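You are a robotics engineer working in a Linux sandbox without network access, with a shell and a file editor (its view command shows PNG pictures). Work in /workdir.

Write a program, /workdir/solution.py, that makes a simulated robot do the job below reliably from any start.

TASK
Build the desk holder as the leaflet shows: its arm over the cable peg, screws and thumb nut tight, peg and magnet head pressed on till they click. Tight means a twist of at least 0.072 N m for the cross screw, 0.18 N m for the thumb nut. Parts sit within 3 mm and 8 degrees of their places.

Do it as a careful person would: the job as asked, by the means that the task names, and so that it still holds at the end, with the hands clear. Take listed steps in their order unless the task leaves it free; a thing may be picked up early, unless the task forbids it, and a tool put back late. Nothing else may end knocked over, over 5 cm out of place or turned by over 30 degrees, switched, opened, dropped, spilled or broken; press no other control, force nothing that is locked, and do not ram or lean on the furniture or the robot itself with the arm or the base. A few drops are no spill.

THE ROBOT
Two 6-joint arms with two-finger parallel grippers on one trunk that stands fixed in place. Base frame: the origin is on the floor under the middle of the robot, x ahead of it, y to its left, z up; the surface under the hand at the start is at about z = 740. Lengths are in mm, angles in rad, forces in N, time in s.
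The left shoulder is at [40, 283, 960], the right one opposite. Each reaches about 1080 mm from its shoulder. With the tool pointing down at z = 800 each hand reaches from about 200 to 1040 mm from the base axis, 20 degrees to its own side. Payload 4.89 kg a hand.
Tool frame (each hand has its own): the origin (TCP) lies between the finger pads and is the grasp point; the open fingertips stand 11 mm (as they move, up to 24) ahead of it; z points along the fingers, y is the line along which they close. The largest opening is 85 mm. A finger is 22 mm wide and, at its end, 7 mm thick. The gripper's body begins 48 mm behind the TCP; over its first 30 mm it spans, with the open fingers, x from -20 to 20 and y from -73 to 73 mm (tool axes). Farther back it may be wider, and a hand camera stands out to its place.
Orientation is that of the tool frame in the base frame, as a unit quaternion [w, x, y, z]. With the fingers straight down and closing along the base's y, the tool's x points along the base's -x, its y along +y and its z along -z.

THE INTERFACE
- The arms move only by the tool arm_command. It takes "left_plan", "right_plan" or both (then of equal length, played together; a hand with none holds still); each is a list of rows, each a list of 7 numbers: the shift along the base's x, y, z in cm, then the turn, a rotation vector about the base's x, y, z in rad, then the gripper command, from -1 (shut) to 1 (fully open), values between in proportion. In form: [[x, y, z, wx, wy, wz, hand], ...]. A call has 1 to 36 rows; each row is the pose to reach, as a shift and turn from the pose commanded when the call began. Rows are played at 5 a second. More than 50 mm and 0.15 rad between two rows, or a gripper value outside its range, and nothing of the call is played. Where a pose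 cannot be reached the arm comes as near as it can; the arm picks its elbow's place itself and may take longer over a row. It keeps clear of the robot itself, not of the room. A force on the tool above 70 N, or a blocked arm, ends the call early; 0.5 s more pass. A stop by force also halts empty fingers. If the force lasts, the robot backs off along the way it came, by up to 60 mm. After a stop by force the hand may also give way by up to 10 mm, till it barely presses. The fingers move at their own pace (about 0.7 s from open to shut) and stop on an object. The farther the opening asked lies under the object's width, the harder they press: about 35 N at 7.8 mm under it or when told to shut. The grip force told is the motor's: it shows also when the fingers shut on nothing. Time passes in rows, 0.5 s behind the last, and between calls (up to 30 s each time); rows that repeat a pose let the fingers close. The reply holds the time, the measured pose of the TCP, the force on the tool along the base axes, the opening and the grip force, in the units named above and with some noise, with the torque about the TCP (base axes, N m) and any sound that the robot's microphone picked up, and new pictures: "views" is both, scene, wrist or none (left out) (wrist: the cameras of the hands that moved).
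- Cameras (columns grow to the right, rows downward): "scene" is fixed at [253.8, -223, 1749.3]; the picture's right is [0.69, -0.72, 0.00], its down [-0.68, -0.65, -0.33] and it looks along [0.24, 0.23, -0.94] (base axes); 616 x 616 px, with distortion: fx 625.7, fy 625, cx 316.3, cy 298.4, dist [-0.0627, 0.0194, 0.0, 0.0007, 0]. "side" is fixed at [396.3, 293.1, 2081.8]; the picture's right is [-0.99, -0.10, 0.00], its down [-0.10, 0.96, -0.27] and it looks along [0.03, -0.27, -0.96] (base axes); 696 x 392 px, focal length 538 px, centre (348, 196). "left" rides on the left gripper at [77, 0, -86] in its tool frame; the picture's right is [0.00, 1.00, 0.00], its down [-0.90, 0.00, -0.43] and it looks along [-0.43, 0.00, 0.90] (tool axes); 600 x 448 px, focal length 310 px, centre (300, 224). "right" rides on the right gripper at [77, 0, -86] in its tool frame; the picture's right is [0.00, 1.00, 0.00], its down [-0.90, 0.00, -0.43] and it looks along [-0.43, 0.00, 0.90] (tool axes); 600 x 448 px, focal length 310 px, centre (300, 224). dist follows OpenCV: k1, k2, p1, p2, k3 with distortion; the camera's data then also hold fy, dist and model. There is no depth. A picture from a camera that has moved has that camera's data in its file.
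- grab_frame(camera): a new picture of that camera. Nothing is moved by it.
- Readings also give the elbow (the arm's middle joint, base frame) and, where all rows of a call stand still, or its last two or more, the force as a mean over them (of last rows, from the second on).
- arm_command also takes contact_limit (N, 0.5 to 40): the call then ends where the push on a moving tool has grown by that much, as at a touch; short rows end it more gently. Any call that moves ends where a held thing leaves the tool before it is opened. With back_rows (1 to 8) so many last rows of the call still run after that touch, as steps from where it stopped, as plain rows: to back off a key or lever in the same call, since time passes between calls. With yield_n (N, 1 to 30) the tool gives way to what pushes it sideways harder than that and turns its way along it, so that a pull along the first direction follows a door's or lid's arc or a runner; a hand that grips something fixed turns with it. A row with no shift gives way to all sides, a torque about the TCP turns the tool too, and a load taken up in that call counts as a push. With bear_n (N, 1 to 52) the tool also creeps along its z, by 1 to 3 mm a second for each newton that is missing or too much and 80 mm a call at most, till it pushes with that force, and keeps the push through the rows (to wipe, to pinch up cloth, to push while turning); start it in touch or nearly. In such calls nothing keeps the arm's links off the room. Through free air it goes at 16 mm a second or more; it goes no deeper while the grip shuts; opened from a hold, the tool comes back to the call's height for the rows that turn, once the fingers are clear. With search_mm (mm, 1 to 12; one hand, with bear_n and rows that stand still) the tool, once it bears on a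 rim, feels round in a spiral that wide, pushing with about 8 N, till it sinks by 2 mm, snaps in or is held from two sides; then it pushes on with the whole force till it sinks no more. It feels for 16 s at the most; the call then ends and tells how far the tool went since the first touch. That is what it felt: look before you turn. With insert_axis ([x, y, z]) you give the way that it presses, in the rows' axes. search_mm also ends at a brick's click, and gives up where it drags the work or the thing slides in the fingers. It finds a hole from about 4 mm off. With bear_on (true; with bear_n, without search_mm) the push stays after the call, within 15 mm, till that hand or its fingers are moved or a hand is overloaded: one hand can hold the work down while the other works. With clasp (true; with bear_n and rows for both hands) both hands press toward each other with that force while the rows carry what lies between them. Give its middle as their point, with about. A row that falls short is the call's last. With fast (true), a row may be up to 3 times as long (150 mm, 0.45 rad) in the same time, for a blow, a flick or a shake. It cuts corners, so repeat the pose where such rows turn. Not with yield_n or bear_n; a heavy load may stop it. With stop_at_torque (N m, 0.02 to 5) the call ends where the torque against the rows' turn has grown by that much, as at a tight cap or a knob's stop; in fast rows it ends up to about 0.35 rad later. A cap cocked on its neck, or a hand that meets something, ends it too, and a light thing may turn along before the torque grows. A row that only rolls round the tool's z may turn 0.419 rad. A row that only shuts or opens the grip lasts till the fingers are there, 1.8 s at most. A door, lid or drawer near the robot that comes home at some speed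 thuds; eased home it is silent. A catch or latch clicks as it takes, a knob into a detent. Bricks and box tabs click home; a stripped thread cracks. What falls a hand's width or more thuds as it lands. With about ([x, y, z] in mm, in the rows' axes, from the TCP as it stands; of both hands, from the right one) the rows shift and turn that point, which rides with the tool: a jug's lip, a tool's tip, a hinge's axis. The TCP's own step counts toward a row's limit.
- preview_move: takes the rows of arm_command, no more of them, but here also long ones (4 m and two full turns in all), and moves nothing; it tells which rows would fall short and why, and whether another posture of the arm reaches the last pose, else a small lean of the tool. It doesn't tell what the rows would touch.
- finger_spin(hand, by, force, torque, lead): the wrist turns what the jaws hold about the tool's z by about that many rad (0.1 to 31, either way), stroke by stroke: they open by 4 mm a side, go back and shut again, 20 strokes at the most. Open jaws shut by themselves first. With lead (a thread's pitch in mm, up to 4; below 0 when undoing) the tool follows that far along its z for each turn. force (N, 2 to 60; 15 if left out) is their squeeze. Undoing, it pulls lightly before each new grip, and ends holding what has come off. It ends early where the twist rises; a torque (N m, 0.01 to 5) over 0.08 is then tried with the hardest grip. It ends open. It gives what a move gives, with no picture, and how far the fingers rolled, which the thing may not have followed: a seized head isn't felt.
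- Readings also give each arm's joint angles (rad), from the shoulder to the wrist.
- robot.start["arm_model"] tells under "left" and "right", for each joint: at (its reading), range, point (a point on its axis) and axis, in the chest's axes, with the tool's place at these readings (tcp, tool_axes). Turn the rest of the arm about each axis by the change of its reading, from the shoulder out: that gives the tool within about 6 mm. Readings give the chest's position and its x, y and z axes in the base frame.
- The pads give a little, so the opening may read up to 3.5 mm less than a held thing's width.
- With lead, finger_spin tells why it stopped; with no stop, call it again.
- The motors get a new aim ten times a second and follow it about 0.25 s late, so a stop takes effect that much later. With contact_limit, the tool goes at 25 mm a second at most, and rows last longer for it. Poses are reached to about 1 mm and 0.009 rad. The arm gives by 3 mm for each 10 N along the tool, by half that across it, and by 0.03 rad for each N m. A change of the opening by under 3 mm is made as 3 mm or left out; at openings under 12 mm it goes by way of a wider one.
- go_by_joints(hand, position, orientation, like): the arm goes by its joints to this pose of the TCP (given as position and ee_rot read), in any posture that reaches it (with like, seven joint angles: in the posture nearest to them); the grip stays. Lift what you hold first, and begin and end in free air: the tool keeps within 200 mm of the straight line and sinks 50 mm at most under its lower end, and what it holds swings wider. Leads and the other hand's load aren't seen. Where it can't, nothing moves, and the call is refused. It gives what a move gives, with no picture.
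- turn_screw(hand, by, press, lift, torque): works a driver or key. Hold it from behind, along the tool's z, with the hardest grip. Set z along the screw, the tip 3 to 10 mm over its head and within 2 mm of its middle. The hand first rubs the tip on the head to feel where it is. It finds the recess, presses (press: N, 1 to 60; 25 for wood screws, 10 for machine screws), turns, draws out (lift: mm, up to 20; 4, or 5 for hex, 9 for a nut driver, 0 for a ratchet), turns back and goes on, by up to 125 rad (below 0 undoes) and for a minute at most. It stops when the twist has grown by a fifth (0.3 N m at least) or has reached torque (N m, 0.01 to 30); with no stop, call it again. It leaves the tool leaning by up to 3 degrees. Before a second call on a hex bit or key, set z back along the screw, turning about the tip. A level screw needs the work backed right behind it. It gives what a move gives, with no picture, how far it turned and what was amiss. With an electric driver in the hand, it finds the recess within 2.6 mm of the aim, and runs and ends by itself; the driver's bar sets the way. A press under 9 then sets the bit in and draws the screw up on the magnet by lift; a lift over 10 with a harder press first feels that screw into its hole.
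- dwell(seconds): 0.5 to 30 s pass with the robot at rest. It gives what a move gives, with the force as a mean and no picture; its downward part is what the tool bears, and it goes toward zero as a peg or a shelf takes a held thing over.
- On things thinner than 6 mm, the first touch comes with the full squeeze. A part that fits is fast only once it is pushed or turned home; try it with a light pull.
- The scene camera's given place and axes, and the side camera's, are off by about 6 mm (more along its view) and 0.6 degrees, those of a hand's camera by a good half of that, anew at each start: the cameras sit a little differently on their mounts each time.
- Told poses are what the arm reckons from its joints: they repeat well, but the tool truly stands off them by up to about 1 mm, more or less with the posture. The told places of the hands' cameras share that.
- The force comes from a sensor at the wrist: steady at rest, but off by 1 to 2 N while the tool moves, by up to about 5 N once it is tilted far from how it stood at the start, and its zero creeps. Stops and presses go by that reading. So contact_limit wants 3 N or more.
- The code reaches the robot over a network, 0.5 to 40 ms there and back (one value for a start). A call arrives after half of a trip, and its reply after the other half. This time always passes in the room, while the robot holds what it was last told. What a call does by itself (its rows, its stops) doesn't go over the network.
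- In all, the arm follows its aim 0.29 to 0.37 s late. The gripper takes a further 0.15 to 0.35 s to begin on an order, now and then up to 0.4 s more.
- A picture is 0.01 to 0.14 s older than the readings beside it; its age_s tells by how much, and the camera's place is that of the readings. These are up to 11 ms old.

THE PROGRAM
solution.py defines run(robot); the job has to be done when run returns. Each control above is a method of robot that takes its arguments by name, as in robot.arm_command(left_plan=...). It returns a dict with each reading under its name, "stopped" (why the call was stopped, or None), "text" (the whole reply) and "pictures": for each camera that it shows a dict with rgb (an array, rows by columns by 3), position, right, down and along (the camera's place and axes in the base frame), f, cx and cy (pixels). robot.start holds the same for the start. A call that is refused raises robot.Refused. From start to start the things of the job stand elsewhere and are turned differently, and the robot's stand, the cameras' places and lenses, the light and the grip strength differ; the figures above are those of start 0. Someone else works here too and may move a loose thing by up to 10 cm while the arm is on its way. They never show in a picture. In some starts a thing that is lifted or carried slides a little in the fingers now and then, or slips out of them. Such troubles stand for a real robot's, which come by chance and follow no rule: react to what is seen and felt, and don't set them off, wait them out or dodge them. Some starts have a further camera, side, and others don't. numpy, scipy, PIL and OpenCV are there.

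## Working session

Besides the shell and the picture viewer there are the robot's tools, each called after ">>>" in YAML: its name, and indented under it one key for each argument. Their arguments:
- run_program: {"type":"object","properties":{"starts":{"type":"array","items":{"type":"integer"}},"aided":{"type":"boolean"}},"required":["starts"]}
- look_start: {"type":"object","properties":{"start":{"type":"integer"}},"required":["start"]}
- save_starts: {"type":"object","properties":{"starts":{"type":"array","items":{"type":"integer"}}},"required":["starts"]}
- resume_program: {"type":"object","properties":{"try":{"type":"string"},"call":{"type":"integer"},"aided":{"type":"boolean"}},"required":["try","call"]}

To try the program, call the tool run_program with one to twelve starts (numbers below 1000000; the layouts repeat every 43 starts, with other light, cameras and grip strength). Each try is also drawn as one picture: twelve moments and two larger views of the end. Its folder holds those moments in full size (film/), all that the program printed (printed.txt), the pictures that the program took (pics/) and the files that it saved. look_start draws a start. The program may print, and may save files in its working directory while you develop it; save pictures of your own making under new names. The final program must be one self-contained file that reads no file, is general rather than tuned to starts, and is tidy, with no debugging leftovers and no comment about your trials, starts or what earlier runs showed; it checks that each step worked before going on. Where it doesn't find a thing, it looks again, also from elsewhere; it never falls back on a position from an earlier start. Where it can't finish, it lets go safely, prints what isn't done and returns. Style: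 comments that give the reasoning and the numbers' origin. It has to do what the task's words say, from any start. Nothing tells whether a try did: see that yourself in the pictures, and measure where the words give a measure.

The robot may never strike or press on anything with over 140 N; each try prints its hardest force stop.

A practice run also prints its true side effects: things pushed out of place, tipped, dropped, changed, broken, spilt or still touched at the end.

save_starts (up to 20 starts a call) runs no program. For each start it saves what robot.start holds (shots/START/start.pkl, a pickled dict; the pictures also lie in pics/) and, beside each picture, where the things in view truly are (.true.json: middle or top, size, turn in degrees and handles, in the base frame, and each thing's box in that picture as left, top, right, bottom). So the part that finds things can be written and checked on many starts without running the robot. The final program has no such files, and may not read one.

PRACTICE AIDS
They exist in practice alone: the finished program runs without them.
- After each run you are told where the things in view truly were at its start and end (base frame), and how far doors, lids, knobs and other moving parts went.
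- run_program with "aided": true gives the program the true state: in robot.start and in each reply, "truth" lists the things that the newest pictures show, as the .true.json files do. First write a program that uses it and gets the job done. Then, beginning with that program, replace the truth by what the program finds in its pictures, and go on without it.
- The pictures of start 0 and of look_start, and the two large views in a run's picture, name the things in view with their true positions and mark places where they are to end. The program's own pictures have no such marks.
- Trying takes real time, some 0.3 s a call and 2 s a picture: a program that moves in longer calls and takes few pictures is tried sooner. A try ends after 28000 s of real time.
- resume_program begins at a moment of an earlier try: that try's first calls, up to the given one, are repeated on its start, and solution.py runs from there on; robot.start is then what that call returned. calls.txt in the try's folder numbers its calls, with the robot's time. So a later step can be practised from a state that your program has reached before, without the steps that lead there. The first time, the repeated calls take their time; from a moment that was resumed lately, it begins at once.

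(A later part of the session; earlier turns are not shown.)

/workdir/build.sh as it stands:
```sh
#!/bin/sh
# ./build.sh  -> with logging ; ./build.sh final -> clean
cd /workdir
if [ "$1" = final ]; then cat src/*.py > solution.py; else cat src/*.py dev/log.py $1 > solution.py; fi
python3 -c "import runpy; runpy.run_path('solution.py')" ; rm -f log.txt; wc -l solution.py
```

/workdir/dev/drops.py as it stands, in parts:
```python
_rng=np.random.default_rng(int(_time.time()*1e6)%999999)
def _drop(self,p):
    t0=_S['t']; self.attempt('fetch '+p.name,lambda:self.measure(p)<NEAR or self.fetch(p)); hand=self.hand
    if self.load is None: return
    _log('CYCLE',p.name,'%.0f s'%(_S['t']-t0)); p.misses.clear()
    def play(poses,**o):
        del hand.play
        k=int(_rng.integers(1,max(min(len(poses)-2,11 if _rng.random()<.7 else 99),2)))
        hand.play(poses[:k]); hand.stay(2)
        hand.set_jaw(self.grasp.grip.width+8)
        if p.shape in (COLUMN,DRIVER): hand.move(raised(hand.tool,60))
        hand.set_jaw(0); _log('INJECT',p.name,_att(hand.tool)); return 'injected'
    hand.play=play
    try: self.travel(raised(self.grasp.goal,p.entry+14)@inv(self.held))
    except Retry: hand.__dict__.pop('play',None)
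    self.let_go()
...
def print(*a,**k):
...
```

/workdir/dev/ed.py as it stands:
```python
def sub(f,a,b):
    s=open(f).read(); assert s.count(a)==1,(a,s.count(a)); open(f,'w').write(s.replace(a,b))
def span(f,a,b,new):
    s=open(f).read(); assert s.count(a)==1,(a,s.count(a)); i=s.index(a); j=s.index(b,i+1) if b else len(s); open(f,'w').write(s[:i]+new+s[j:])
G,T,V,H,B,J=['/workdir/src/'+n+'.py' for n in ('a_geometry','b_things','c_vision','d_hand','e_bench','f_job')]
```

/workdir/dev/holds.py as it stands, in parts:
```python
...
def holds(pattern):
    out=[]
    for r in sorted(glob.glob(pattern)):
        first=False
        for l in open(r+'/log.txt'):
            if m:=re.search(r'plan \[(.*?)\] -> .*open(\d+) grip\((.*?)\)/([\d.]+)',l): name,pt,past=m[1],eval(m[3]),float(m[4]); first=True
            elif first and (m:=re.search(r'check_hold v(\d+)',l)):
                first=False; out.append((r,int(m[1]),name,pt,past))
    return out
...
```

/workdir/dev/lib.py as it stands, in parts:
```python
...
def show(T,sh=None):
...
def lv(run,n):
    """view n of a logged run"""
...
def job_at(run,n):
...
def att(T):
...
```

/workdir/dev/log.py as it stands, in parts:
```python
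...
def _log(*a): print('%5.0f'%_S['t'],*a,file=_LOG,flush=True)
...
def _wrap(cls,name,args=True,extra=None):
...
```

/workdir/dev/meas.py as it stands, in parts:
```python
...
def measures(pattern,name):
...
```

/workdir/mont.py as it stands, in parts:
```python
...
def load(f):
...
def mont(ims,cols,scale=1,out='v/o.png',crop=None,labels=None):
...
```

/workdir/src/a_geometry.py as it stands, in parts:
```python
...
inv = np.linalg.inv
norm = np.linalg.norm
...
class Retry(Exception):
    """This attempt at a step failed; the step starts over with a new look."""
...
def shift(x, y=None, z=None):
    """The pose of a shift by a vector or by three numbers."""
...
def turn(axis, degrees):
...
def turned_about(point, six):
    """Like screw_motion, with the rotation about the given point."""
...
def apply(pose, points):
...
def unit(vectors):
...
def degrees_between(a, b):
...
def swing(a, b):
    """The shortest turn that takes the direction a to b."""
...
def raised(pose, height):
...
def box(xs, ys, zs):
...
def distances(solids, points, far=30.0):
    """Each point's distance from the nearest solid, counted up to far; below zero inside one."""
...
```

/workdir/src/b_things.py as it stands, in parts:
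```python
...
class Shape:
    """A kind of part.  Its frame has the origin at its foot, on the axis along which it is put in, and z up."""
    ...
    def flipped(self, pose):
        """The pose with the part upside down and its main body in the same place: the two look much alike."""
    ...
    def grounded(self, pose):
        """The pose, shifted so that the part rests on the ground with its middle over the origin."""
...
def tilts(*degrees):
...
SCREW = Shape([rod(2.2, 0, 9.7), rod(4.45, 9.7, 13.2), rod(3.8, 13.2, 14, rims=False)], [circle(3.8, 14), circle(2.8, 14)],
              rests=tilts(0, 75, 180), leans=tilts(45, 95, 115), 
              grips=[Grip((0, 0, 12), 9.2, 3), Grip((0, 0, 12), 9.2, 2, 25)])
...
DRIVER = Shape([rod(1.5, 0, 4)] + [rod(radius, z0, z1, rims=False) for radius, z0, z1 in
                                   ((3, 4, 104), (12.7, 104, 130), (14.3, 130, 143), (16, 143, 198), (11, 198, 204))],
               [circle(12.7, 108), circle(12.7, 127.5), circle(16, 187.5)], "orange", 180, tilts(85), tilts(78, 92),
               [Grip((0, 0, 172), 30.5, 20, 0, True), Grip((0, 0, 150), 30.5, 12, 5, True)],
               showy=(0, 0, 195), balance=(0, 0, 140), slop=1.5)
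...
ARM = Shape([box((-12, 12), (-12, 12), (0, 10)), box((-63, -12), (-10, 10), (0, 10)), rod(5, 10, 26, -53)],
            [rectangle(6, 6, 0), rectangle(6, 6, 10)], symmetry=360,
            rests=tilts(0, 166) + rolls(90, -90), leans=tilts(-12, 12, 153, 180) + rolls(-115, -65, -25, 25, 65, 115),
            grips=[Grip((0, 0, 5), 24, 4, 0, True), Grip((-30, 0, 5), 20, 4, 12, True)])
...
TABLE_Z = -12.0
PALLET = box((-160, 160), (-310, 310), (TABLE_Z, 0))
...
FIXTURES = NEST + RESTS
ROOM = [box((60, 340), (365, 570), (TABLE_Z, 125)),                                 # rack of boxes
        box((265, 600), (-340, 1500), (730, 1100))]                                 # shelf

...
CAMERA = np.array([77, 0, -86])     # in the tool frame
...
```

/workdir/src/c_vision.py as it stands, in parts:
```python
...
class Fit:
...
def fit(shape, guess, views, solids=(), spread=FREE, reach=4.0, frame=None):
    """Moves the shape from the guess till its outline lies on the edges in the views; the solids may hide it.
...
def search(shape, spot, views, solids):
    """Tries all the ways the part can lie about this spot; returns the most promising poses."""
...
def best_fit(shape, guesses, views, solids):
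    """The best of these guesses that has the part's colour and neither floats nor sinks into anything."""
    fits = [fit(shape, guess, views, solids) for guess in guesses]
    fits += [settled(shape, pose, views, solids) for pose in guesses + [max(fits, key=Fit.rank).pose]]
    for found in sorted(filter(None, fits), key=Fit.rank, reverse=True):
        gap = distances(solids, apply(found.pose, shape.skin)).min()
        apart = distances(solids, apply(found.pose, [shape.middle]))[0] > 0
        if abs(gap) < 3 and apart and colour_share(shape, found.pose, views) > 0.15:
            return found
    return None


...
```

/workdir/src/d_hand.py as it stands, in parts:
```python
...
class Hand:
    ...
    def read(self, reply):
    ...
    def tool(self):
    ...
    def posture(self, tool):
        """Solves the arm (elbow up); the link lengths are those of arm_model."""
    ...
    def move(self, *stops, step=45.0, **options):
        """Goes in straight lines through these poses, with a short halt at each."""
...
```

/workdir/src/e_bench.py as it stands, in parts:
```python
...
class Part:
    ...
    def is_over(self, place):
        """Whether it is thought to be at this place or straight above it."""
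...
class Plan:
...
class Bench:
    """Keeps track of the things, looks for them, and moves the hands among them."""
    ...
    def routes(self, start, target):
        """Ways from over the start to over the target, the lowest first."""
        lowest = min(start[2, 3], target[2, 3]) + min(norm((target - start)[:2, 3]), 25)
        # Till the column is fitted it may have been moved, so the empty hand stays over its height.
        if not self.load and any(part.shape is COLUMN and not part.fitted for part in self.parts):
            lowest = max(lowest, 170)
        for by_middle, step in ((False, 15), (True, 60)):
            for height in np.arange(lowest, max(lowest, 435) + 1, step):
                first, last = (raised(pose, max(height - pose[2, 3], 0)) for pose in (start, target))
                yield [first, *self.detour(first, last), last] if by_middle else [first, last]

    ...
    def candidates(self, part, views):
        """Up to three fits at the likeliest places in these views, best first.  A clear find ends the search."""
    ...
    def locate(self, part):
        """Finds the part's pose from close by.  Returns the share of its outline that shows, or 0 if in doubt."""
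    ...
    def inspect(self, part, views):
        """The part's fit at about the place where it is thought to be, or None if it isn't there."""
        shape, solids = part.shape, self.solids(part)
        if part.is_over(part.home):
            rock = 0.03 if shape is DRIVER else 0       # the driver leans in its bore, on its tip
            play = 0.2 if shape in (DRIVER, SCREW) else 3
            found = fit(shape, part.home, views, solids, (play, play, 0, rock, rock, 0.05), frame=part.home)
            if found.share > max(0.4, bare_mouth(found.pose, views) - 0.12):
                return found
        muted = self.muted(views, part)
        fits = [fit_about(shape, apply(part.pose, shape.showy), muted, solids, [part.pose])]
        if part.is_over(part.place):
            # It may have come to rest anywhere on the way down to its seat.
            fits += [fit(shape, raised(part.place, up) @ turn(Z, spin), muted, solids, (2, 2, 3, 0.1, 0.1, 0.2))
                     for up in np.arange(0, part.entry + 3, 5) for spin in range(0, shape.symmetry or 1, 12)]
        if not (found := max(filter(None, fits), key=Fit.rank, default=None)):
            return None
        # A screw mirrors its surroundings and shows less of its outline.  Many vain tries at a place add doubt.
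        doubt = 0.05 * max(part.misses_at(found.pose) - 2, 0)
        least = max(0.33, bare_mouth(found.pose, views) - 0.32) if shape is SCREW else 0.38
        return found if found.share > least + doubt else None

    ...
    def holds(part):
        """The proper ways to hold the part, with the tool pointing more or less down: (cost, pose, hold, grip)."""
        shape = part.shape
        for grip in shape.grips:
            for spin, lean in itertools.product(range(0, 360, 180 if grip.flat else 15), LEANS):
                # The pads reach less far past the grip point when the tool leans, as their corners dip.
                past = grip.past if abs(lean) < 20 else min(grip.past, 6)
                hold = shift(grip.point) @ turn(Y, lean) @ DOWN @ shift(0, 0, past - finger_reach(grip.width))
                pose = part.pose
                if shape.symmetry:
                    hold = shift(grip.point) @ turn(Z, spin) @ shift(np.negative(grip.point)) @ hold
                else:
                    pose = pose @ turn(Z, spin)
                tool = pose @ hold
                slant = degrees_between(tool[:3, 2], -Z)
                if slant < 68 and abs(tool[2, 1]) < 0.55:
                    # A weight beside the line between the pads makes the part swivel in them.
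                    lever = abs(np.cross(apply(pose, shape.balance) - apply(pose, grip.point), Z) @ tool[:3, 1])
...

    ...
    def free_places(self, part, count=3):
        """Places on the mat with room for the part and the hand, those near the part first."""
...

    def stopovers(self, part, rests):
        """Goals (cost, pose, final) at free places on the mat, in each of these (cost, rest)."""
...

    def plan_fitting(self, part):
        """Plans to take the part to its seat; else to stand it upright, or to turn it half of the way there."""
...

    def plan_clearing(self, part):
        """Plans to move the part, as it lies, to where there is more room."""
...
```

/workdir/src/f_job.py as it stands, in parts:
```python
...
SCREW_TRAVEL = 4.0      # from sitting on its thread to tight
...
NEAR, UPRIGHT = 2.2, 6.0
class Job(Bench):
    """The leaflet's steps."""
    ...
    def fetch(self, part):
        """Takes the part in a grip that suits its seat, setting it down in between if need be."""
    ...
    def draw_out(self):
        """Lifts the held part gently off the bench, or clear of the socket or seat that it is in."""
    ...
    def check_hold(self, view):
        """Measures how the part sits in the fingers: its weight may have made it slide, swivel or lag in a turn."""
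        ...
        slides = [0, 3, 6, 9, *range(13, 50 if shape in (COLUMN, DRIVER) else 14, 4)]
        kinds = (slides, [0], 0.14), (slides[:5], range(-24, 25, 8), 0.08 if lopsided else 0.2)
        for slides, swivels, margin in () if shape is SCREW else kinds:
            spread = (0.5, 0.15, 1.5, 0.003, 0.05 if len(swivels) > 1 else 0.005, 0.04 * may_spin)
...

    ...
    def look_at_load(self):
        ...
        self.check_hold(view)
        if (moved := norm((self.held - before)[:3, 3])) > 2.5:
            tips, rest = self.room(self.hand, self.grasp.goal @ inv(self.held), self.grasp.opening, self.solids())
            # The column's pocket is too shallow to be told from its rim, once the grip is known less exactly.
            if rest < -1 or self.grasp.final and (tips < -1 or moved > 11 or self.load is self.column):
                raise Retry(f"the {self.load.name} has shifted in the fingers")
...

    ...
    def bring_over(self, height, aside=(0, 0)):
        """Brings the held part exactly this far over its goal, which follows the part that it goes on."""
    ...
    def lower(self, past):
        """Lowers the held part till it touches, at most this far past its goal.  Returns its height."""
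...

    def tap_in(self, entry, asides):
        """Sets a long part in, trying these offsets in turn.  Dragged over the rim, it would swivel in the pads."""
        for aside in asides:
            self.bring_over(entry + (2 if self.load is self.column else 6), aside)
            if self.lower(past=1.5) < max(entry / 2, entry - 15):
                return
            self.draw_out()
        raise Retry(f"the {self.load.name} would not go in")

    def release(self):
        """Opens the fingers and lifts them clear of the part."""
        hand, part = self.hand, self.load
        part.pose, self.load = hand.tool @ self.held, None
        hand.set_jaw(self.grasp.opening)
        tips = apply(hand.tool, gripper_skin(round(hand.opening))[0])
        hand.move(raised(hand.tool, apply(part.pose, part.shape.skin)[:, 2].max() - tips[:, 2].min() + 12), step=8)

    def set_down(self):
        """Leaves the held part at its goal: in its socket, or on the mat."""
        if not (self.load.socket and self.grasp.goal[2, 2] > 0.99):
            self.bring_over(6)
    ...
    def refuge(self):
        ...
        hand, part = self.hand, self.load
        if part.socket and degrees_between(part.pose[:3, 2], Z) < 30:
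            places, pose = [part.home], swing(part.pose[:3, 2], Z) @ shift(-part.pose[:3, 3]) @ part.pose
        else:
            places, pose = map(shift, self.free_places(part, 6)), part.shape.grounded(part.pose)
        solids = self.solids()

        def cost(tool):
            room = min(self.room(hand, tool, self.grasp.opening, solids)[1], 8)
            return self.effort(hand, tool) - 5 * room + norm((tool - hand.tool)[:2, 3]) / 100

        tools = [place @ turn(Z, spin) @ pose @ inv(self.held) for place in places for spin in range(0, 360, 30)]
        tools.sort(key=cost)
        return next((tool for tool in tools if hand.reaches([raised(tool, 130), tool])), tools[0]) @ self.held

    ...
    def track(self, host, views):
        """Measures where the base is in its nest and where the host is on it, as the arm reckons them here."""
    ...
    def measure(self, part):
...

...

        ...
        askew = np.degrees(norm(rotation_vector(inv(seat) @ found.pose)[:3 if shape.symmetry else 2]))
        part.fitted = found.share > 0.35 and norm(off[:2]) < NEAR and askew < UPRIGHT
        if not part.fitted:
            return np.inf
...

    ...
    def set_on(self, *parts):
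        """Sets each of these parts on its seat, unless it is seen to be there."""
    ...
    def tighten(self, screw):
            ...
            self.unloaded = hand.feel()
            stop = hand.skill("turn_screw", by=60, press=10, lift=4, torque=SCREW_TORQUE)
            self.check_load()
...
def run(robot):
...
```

```bash
cd /workdir && cat > /tmp/a3.py <<'E'
exec(open('/workdir/dev/lib.py').read())
ims=[]
for r,ns in (('45',(167,168,169,170,175,176)),('49',(121,122,123,124,125,126))):
    R='runs/034_start'+r
    for n in ns:
        v=lv(R,n); ims.append((255*(v.rgb/255)**.8).astype(np.uint8))
mont(ims,3,0.8)
E
python3 /tmp/a3.py;  awk '/INJECT screwdriver/{f=1} f' runs/034_start45/log.txt | grep -E "candid" | tail -n 14 | cut -c1-200; awk '/INJECT screwdriver/{f=1} f' runs/034_start49/log.txt | grep -E "candid|insp" | head -n 8 | cut -c1-200
```

```text
 2093 candidates [screwdriver] -> [fit(-77.3 390.5 -12.4 t78.9 y-38.9) s0.52 m200] v159
 2198 candidates [screwdriver] -> [] v168
 2235 candidates [screwdriver] -> [fit(-135.0 220.8 3.6 t85.0 y27.6) s0.27 m42] v174
 2272 candidates [screwdriver] -> [fit(-215.2 -106.5 -8.4 t85.0 y-77.1) s0.31 m30 fit(-196.2 -84.0 -4.4 t89.4 y-81.2) s0.31 m13] v180
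 2309 candidates [screwdriver] -> [] v186
 2325 candidates [screwdriver] -> [] v188
 2342 candidates [screwdriver] -> [] v192
 2374 candidates [screwdriver] -> [fit(55.3 452.3 -6.2 t82.5 y-89.8) s0.54 m10] v196
 2396 candidates [screwdriver] -> [] v200
 2411 candidates [screwdriver] -> [] v202
 2434 candidates [screwdriver] -> [] v206
 2465 candidates [screwdriver] -> [fit(142.4 361.8 3.6 t85.0 y-152.1) s0.44 m79] v210
 2488 candidates [screwdriver] -> [fit(145.8 355.2 3.6 t85.0 y-154.6) s0.47 m113] v214
 2513 candidates [screwdriver] -> [] v218
 1200 inspect [screwdriver] -> None v126 true(46 49 120 t95)
 1200 candidates [screwdriver] -> [fit(219.0 -67.3 -8.4 t85.0 y95.1) s0.29 m63 fit(218.9 -85.3 -8.4 t85.0 y95.1) s0.27 m50] v126
 1228 inspect [screwdriver] -> None v128 true(46 49 120 t95)
 1237 inspect [screwdriver] -> None v130 true(46 49 120 t95)
 1246 inspect [screwdriver] -> None v132 true(46 49 120 t95)
 1263 candidates [screwdriver] -> [] v136
 1297 inspect [screwdriver] -> None v138 true(46 48 119 t95)
 1308 candidates [screwdriver] -> [] v140
```

View /workdir/v/o.png

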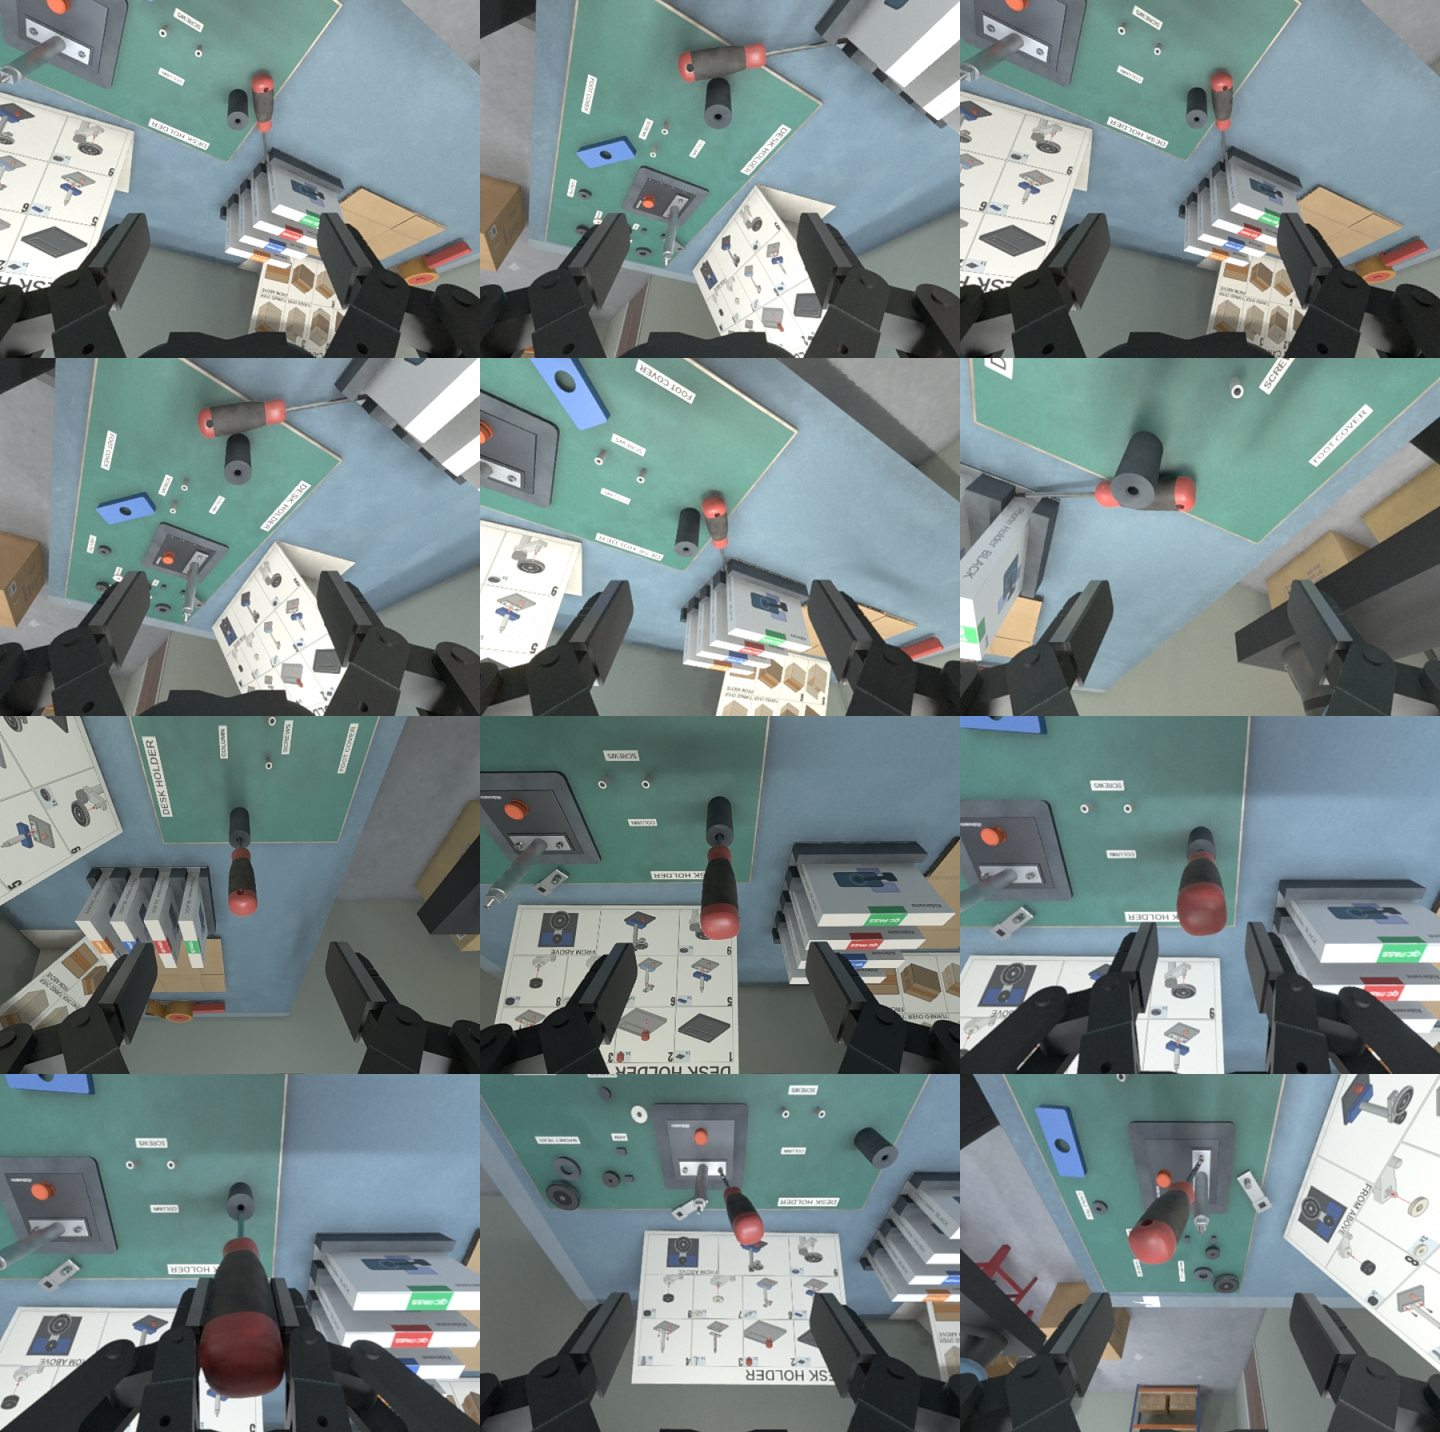

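```bash
cd /workdir && cat > /tmp/e.py <<'E'
exec(open('/workdir/dev/ed.py').read())
sub(V,"""        gap = distances(solids, apply(found.pose, shape.skin)).min()
        apart = distances(solids, apply(found.pose, [shape.middle]))[0] > 0""","""        gap = distances(exact, apply(found.pose, shape.skin)).min()
        apart = distances(exact, apply(found.pose, [shape.middle]))[0] > 0""")
sub(V,"""    for found in sorted(filter(None, fits), key=Fit.rank, reverse=True):""","""    exact = [solid for solid in solids if solid not in ROOM]
    for found in sorted(filter(None, fits), key=Fit.rank, reverse=True):""")
sub(T,"""ROOM = [box((60, 340), (365, 570), (TABLE_Z, 125)),                                 # rack of boxes
        box((265, 600), (-340, 1500), (730, 1100))]                                 # shelf""","""# The rack of boxes and the shelf, drawn large enough for any place of the pallet.
ROOM = [box((60, 340), (365, 570), (TABLE_Z, 125)), box((265, 600), (-340, 1500), (730, 1100))]""")
sub(J,"""        kinds = (slides, [0], 0.14), (slides[:5], range(-24, 25, 8), 0.08 if lopsided else 0.2)
""","""        pushed_up = list(range(-20, 0, 4)) * (shape is DRIVER)      # by pressing on the screws, as far as the palm
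        kinds = (pushed_up + slides, [0], 0.14), (slides[:5], range(-24, 25, 8), 0.08 if lopsided else 0.2)
""")
E
python3 /tmp/e.py; cat > /tmp/a4.py <<'E'
exec(open('/workdir/dev/lib.py').read())
import re
for r in ('44','45','48','51','57','38','54'):
    R='runs/034_start'+r
    L=open(R+'/log.txt').read(); L=L[L.index('===== tightening'):]; L=L[:L.index('===== sliding')] if '===== sliding' in L else L
    held=None; out=[]
    for l in L.split('\n'):
        if 'pick [screwdriver' in l: held=None
        if 'turn_scre' in l: out.append('z'+re.search(r', ([\d.]+)\] F',l)[1]+('!' if 'twist' in l else ''))
        m=re.search(r'check_hold v(\d+)',l)
        if m:
            j,v=job_at(R,int(m[1]))
            if abs(v.d['held'][2,2])<0.99 and held is None: continue
            if held is None: held=v.d['held']
            j.load=j.driver; j.held=held; j.grasp=Plan(j.hand,None,None,DRIVER.grips[0],44)
            f=j.check_hold(v); held=j.held
            out.append('[%.1f %.1f s%.2f]'%(held[0,3],held[2,3],f.share))
    print(r,' '.join(out))
E
python3 /tmp/a4.py
```

```text
44 [-0.1 175.4 s0.74] [-0.1 175.4 s0.78] [-0.1 175.4 s0.75] z950.4 z944.6 z939.8 z934.1! [0.5 166.3 s0.73] [0.5 166.3 s0.76] [0.5 166.3 s0.74] z944.8 z941.8 z932.1 [0.6 157.0 s0.76] [0.6 157.0 s0.76] z932.3 [0.6 157.0 s0.72] [0.7 157.0 s0.73] z931.6 [0.2 153.6 s0.78] [0.2 153.6 s0.78] [0.2 153.6 s0.77] [0.1 132.6 s0.47]
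45 [0.2 175.5 s0.69] [0.2 175.5 s0.68] [0.2 175.5 s0.68] z950.5 z948.9 z948.1 z943.7 [0.2 175.5 s0.72] [0.2 175.5 s0.68] z941.9! [0.1 175.5 s0.73] [0.1 175.5 s0.58] z944.2 z938.3 z933.1 z924.0! [1.5 156.8 s0.64] [1.6 156.8 s0.64] [1.6 156.8 s0.66] [-44.2 157.1 s0.51]
48 [-0.0 175.8 s0.66] [0.0 175.8 s0.71] [0.0 175.8 s0.71] z950.9 z949.7 z948.6 z947.7 z942.3! [0.7 171.7 s0.72] [0.7 171.7 s0.74] z944.6 z943.9 z943.3 z934.3! [1.1 165.7 s0.73] [1.1 165.7 s0.75]
51 [-0.5 175.3 s0.64] [-0.5 175.3 s0.65] [-0.5 175.3 s0.65] z948.5 [-0.5 175.3 s0.63] [-0.5 175.3 s0.63] z950.1 z948.9 z941.7! [-0.5 175.3 s0.58] [-0.5 175.3 s0.59] z949.6 z948.1 z941.4! [0.9 171.9 s0.66]
57 [0.1 175.4 s0.63] [0.1 175.4 s0.63] [0.0 175.4 s0.62] z950.7 z949.8 z948.4 z941.9! [0.3 173.2 s0.80] [0.3 173.2 s0.78] z951.5 z949.9 z949.1 z948.3 z942.0! [0.3 173.2 s0.76]
38 [-0.2 176.6 s0.62] [-0.2 176.6 s0.70] [-0.2 176.6 s0.67] z951.8 z950.0 z948.6 z942.8! [-0.2 176.6 s0.66] [-0.2 176.6 s0.65] z951.0 z949.0 z948.1 z942.2! [-0.1 176.5 s0.59]
54 [0.1 175.4 s0.62] [0.1 175.4 s0.61] [0.1 175.4 s0.63] z949.4 z947.7 z947.4 z941.4! [0.1 175.4 s0.56] [0.1 175.3 s0.55] z949.4 z948.0 z946.8 z941.2! [0.1 175.3 s0.53]
```

```bash
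cd /workdir && cat > /tmp/e.py <<'E'
exec(open('/workdir/dev/ed.py').read())
sub(J,"""        if (moved := norm((self.held - before)[:3, 3])) > 2.5:""","""        moved = (view.tool @ (self.held - before))[:3, 3]
        if norm(moved) > 2.5:""")
sub(J,"(tips < -1 or moved > 11 or self.load is self.column)","(tips < -1 or moved[2] < -11 or self.load is self.column)")
sub(B,"""                if slant < 68 and abs(tool[2, 1]) < 0.55:
""","""                # Seen end on, the driver's handle hides its shaft.
                end_on = shape is DRIVER and degrees_between(unit(apply(hold, CAMERA) - grip.point), Z) < 12
                if slant < 68 and abs(tool[2, 1]) < 0.55 and not end_on:
""")
span(J,"    def tap_in(self","    def release(",'''    def tap_in(self, entry, asides):
        """Sets a long part in, trying these offsets in turn.  Dragged over the rim, it would swivel in the pads."""
        is_column = self.load is self.column
        for aside in asides:
            self.bring_over(entry + (2 if is_column else 6), aside)
            depth = entry - self.lower(past=1.5)
            if depth > entry / 2 if is_column else depth > 15 and self.is_in_bore():
                return
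            self.draw_out()
        raise Retry(f"the {self.load.name} would not go in")

    def is_in_bore(self):
        """Whether the held part, just lifted, meets a wall on both sides along the jaws, where it can't swivel."""
        hand, start = self.hand, self.hand.tool
        hand.move(raised(start, 4))
        walls = [hand.move(shift(side * start[:3, 1]) @ raised(start, 4), step=1, contact_limit=3) for side in (-12, 12)]
        hand.move(raised(start, 4), raised(start, 1))
        return all(walls)

''')
span(B,"    def stopovers(self","    def plan_fitting(",'''    def free_poses(self, part, rest, count=3):
        """Poses (cost, pose) in which the part lies on the mat in this rest, turned any way that it has room for."""
        things, rest = FIXTURES + self.things(part), part.shape.grounded(rest)
        for (rank, place), spin in itertools.product(enumerate(self.free_places(part, count)), range(0, 360, 30)):
            pose = shift(place) @ turn(Z, spin) @ rest
            if distances(things, apply(pose, part.shape.skin)).min() > 5:
                yield 4 * rank, pose

    def stopovers(self, part, rests):
        """Goals (cost, pose, final) at free places on the mat, in each of these (cost, rest)."""
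        return [(cost + more, pose, False) for cost, rest in rests for more, pose in self.free_poses(part, rest)]

''')
span(J,"        if part.socket and degrees_between(part.pose[:3, 2], Z) < 30:","        def cost(tool):",'''        if part.socket and degrees_between(part.pose[:3, 2], Z) < 30:
            upright = swing(part.pose[:3, 2], Z) @ shift(-part.pose[:3, 3]) @ part.pose
            poses = [part.home @ turn(Z, spin) @ upright for spin in range(0, 360, 30)]
        else:
            poses = [pose for _, pose in self.free_poses(part, part.pose, 6)] or [self.grasp.pose]
        solids = self.solids()

''')
sub(J,"""        tools = [place @ turn(Z, spin) @ pose @ inv(self.held) for place in places for spin in range(0, 360, 30)]
        tools.sort(key=cost)
""","""        tools = sorted((pose @ inv(self.held) for pose in poses), key=cost)
""")
span(B,"            # It may have come to rest anywhere on the way down to its seat.","        if not (found := max(filter",'''            # It may have come to rest anywhere on the way down to its seat; the driver, leaning in a screw's recess.
            guesses = itertools.product(np.arange(0, part.entry + 3, 5), range(0, shape.symmetry or 1, 12),
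                                        tilts(*range(-20, 21, 4)) if shape is DRIVER else tilts(0))
            fits += [fit(shape, raised(part.place, up) @ turn(Z, spin) @ tilt, muted, solids, (2, 2, 3, 0.1, 0.1, 0.2))
                     for up, spin, tilt in guesses]
''')
sub(B,"""        for by_middle, step in ((False, 15), (True, 60)):""","""        run = (target - start)[:3, 3]
        if self.load and run[2] > 60:       # a load climbs on a ramp; dropped from high at the edge, it might be lost
            for short, rise in itertools.product((50, 80, 110), (10, 40)):
                if norm(run[:2]) > short + 30:
                    yield [raised(start, rise), shift(-short * unit(run * (1, 1, 0))) @ target, target]
        for by_middle, step in ((False, 15), (True, 60)):""")
sub(J,"""        if self.load is None:
            self.fetch(self.driver)
        hand, stop""","""        if self.load is None:
            self.set_on(screw)      # a falling driver may have knocked it out
            self.fetch(self.driver)
        hand, stop""")
E
python3 /tmp/e.py; cat > /tmp/a5.py <<'E'
exec(open('/workdir/dev/lib.py').read())
R='runs/034_start45'
for n in (168,170):
    j,v=job_at(R,n); vs=[lv(R,n-1),v]
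    t=time.time(); F=j.candidates(j.driver,vs); print('%.1fs'%(time.time()-t),[(show(f.pose,DRIVER),round(f.share,2)) for f in F])
def pl(x): return x and (x.hand.name,att(x.pose@x.hold),att(x.goal@x.hold),x.opening,np.round(x.grip.point),x.final,show(x.goal,DRIVER))
j.driver.pose=F[0].pose; print(pl(j.plan_fitting(j.driver))); x=j.plan_clearing(j.driver); print(pl(x)); j.driver.pose=x.goal;  print(pl(j.plan_fitting(j.driver)))
R='runs/034_start44'; j,v=job_at(R,163);  print(pl(j.plan_fitting(j.driver))); x=j.plan_clearing(j.driver); print(pl(x)); j.driver.pose=x.goal;  print(pl(j.plan_fitting(j.driver)))
R='runs/034_start49'
for n in (126,138):
    j,v=job_at(R,n); vs=[lv(R,n-1),v]; j.driver.pose=j.driver.place
    t=time.time(); f=j.inspect(j.driver,vs); print('%.1fs'%(time.time()-t),f and (show(f.pose,DRIVER),show(f.pose),round(f.share,2)))
j.driver.pose=f.pose; print(pl(j.plan_fitting(j.driver)))
E
python3 /tmp/a5.py; cat dev/mc.py dev/meas.py
```

```text
4.9s [('(44.3 323.3 10.2 t82 y-143)', np.float64(0.62))]
5.7s [('(44.4 322.5 9.5 t82 y-148)', np.float64(0.61))]
None
('left', '[45 320 29 lean 0 0 spin 15]', '[-39 267 35 lean 0 0 spin 15]', np.float64(42.32767557566822), array([  0.,   3., 103.]), np.False_, '(-40.0 270.0 16.3 t82 y-148)')
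('right', '[-105 223 41 lean 22 -29 spin -144]', '[7 255 185 lean 0 -45 spin 0]', 44.5, array([  0,   0, 172]), np.False_, '(19.5 255.0 102.0 t0 y0)')
None
('right', '[-16 345 20 lean 0 0 spin -15]', '[-40 270 32 lean 0 0 spin 135]', np.float64(39.42045074941881), array([  0.,   0., 102.]), np.False_, '(-40.0 270.0 12.5 t85 y135)')
None
11.2s ('(46.7 44.9 119.4 t13 y144)', '(64.8 29.9 20.2 t13 y144)', np.float64(0.52))
10.1s ('(46.6 44.7 118.8 t14 y144)', '(65.3 29.4 19.7 t14 y144)', np.float64(0.65))
('right', '[33 56 191 lean -9 -11 spin -36]', '[65 30 198 lean 0 0 spin 0]', 44.5, array([  0,   0, 172]), np.True_, '(64.9 30.2 124.0 t0 y-180)')
exec(open('/workdir/dev/lib.py').read())
rng=np.random.default_rng(int(sys.argv[1])); N=int(sys.argv[2])
R='runs/017_start0'
import re
views={m[1]:int(m[2]) for m in re.finditer(r'plan \[(.*?)\].* v(\d+)',open(R+'/log.txt').read())}
RESTS={'cable peg':tilts(0,90,90,180),'column':tilts(0,92,92)+[turn(X,106)],'screw':tilts(75,75,75,180),'screwdriver':tilts(85),'foot cover':[turn(X,a) for a in (0,0,90,180)],
 'arm':tilts(0,0,194)+rolls(90,-90),'washer':tilts(0),'thumb nut':tilts(0,0,90,180),'magnet head':tilts(0,0,180)}
def gt(c,o,s): raise Retry('NUDGE%d'%len(c))
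for name in sys.argv[3:] or RESTS:
  for k in range(N):
    j,v=job_at(R,views[name]); p=[q for q in j.parts if q.name==name][-1]; others=j.solids(p)
    while True:
        i=rng.integers(len(RESTS[name])); T=turn(Z,rng.uniform(0,360))@RESTS[name][i]
        c=np.array([20+rng.normal()*70,rng.normal()*110,0])
        T=shift(c-apply(T,p.shape.middle)*(1,1,0))@T; T=raised(T,ground_height(FLOORS+FIXTURES[:2],c[None])[0]-apply(T,p.shape.skin)[:,2].min())
        if abs(c[0])<190 and distances(others,apply(T,p.shape.skin)).min()>-.1: break
    p.pose=T; t=time.time(); out=[]
    for n in range(4):
        if not (x:=j.plan_fitting(p) or not n and j.plan_clearing(p)): 
            j.go_to_one_of=gt; 
            try: j.nudge(p)
            except Retry as e: out.append(str(e))
            break
        out.append('P'*(int(x.grip.give!=3.5))+'%d>%d'%(degrees_between((x.pose@x.hold)[:3,2],-Z),degrees_between((x.goal@x.hold)[:3,2],-Z)))
        if x.final: break
        p.pose=x.goal
    else: out.append('LOOP')
    print(name,i,show(T,p.shape),' '.join(out),'%.0fs'%(time.time()-t),flush=True)
import re
def measures(pattern,name):
    for r in sorted(glob.glob(pattern)):
        vs=None
        for l in open(r+'/log.txt'):
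            if m:=re.search(r'track .*\[v(\d+) v(\d+)\]',l): vs=int(m[1]),int(m[2])
            elif m:=re.search(r'measure \[%s\] -> (\S+) fit\((\S+) (\S+)'%name,l): yield r,vs,float(m[1]),float(m[3])
```

```bash
cd /workdir && cat > /tmp/e.py <<'E'
exec(open('/workdir/dev/ed.py').read())
sub(B,"""            if distances(things, apply(pose, part.shape.skin)).min() > 5:
                yield 4 * rank, pose
""","""            skin = apply(pose, part.shape.skin)
            if (free := distances(things, skin, 70).min()) > 5:
                overhang = distances([PALLET], skin * (1, 1, 0)).max()
                yield 4 * rank + max(part.shape.size.max() / 3 - free, 0) + overhang, pose
""")
E
python3 /tmp/e.py; python3 /tmp/a5.py | head -8 | tail -6; cat > /tmp/a6.py <<'E'
exec(open('/workdir/dev/lib.py').read()); exec(open('/workdir/dev/meas.py').read())
for name in ('arm','thumb nut','foot cover','magnet head','cable peg'):
  out=[]
  for r,ns,h,y in measures('runs/034_*',name):
    j,v=job_at(r,ns[1]); vs=[lv(r,n) for n in ns]; p=[q for q in j.parts if q.name==name][0]
    for q in j.parts: q.fitted=q.pose is not None and q.host.pose is not None and q.is_over(q.place)
    j.track(p.host,vs); S=j.solids(p)
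    def best(seat): return max((fit(p.shape,raised(seat,z),vs,S,(0.2,0.2,1,0.005,0.005,0.05)) for z in (-4,0,3,6)),key=Fit.rank)
    a,b=best(p.place),best(p.shape.flipped(p.place))
    out.append('%s:%.1f %.2f/%.2f %d/%d'%(r[-2:],h,a.share,b.share,a.merit,b.merit))
  print(name,' | '.join(out))
E
python3 /tmp/a6.py
```

```text
None
('left', '[45 320 29 lean 0 0 spin 15]', '[-39 267 35 lean 0 0 spin 15]', np.float64(42.32767557566822), array([  0.,   3., 103.]), np.False_, '(-40.0 270.0 16.3 t82 y-148)')
('right', '[-105 223 41 lean 22 -29 spin -144]', '[7 255 185 lean 0 -45 spin 0]', 44.5, array([  0,   0, 172]), np.False_, '(19.5 255.0 102.0 t0 y0)')
None
('right', '[-15 346 20 lean 0 0 spin -30]', '[41 191 32 lean 0 0 spin -30]', np.float64(40.48146537476427), array([  0.,   1., 102.]), np.False_, '(40.0 190.0 12.5 t85 y-15)')
('right', '[116 170 34 lean 8 29 spin -15]', '[5 255 182 lean 0 -55 spin 0]', 44.5, array([  0,   0, 172]), np.False_, '(19.5 255.0 102.0 t0 y0)')
arm 
thumb nut 
foot cover 
magnet head 
cable peg 
```

```bash
cd /workdir && sed -i 's/-> (\\S+) fit\\(/-> (\\S+) \\[?fit\\(/' dev/meas.py && python3 /tmp/a6.py
```

```text
arm 38:-0.9 0.51/0.61 370/441 | 48:-0.9 0.63/0.62 548/465 | 51:-0.6 0.52/0.53 402/361
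thumb nut 38:0.1 0.70/0.42 250/139 | 48:0.0 0.71/0.41 257/137 | 51:0.2 0.76/0.44 280/164
foot cover 38:-0.2 0.70/0.42 463/263 | 48:0.8 0.77/0.47 544/344 | 51:0.3 0.80/0.49 573/379
magnet head 38:-6.2 0.52/0.38 374/186 | 38:-5.9 0.55/0.40 404/206 | 48:1.0 0.63/0.49 533/339 | 51:0.9 0.54/0.44 393/267
cable peg 38:0.3 0.59/0.48 269/183 | 44:0.9 0.72/0.54 348/211 | 45:1.0 0.67/0.48 331/183 | 48:0.5 0.69/0.52 341/211 | 49:0.5 0.83/0.57 445/242 | 51:7.7 0.71/0.53 377/227 | 51:inf 0.12/0.10 -83/-94 | 51:2.2 0.66/0.50 331/199 | 51:0.4 0.70/0.54 369/236 | 54:6.0 0.67/0.51 322/194 | 54:0.3 0.71/0.55 346/226 | 57:0.6 0.80/0.58 439/263
```

```bash
cd /workdir && cat > /tmp/e.py <<'E'
exec(open('/workdir/dev/ed.py').read())
sub(J,"""        part.fitted = found.share > 0.35 and norm(off[:2]) < NEAR and askew < UPRIGHT
""","""        lowest = -2 * NEAR - SCREW_TRAVEL * (shape is SCREW)
        part.fitted = found.share > 0.35 and norm(off[:2]) < NEAR and off[2] > lowest and askew < UPRIGHT
""")
E
python3 /tmp/e.py
cat > /tmp/m.py <<'E'
_END=5; _N={'arm':3,'foot cover':2,'screwdriver':2}
_st3=Job.steps
def _back(self):
    self.fetch(self.driver); self.grasp.goal, self.grasp.final = self.driver.home, False
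    self.set_down(); self.locate(self.driver); _log('CYCLE back',self.driver.is_home)
def _st4(self):
    s=_st3(self)
    return s[:1]+s[2:3]+s[5:]+[('back',lambda:_back(self)),('cover',lambda:self.set_on(self.column,self.cover)),('arm',lambda:self.set_on(self.arm))]
Job.steps=_st4
_wrap(Job,'is_in_bore')
_tv=Bench.travel
def _tv2(self,t):
    if self.load is self.arm and 'play' in self.hand.__dict__ and _rng.random()<.8:
        h=self.hand; p=h.__dict__.pop('play'); a=_rng.uniform(0,6.3); T0=raised(h.tool,110-h.tool[2,3])
        T1=turned_about(T0[:3,3],np.r_[0,0,0,.9*np.cos(a),.9*np.sin(a),0])@T0
        if degrees_between(T1[:3,2],-Z)<62 and h.posture(T1).strain<20:
            with suppress(NoWay): _tv(self,T1)
        h.play=p; return p([h.tool]*3)
    _tv(self,t)
Bench.travel=_tv2
E
./build.sh "dev/drops.py /tmp/m.py"; cat dev/cyc.py
```

```text
2151 solution.py
import sys,glob,re
# compact story of the screw cycles
for r in sorted(glob.glob(sys.argv[1])):
    name=sys.argv[2] if len(sys.argv)>2 else 'screw'; on=False; out=[]; print('##',r)
    for l in open(r+'/log.txt'):
        if 'INJECT' in l:
            if out: print(' '.join(out))
            on=re.search(r'INJECT %s \['%name,l); out=[l.split()[0]+':'] if on else []; continue
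        if not on: continue
        if m:=re.search(r'inspect \[%s\] -> (?:mid\((\S+) (\S+) (\S+) t(\S+) y\S+ s(\S+)|None) v(\d+) true(.*)'%name,l):
            T=[tuple(map(int,x)) for x in re.findall(r'\((-?\d+) (-?\d+) (-?\d+) t(\d+)\)',m[7])]
            if m[1]:
                p=list(map(float,m.group(1,2,3))); t=min(T,key=lambda t:sum((a-b)**2 for a,b in zip(t,p)),default=None)
                e=t and sum((a-b)**2 for a,b in zip(t,p))**.5
                out.append('v%s(%.0f,%.0f,%.0f t%.0f s%s e%s%s)'%(m[6],*p,float(m[4]),m[5][1:],'%.1f'%e if t else '?',' T%d'%t[3] if t and abs(t[3]-min(float(m[4]),180-float(m[4])))>8 else ''))
            elif not out[-1].startswith('-'): out.append('-')
        elif m:=re.search(r'plan \[%s\] -> plan \w+ pick\[.*lean (\S+) (\S+) .*put\[.*lean (\S+) (\S+) .*open(\d+).*/(\S+) w(\S+) a(\S+) final=(\d)'%name,l):
            h=lambda a,b:(int(a)**2+int(b)**2)**.5
            out.append('[%.0f>%.0f w%s a%s%s]'%(h(m[1],m[2]),h(m[3],m[4]),m[7],m[8],' F'*int(m[9])))
        elif m:=re.search(r' pick \[.* w(\S+)$',l): out.append('w'+m[1])
        elif m:=re.search(r'lower \[\] -> (\S+)',l): out.append('L%.1f'%float(m[1]))
        elif m:=re.search(r'PRINT Starting over with .*?: (.*) shut (\S+)',l):
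            out.append('MISS'+m[2] if 'missed' in m[1] else '<'+re.sub(r'stopped in row.*?: |;.*|the ','',m[1])[:28]+'>')
        elif 'CYCLE' in l: out.append('OK'); print(' '.join(out)); out=[]; on=False
        elif 'PRINT Stopped' in l: out.append('STOP')
    if out: print(' '.join(out))
```

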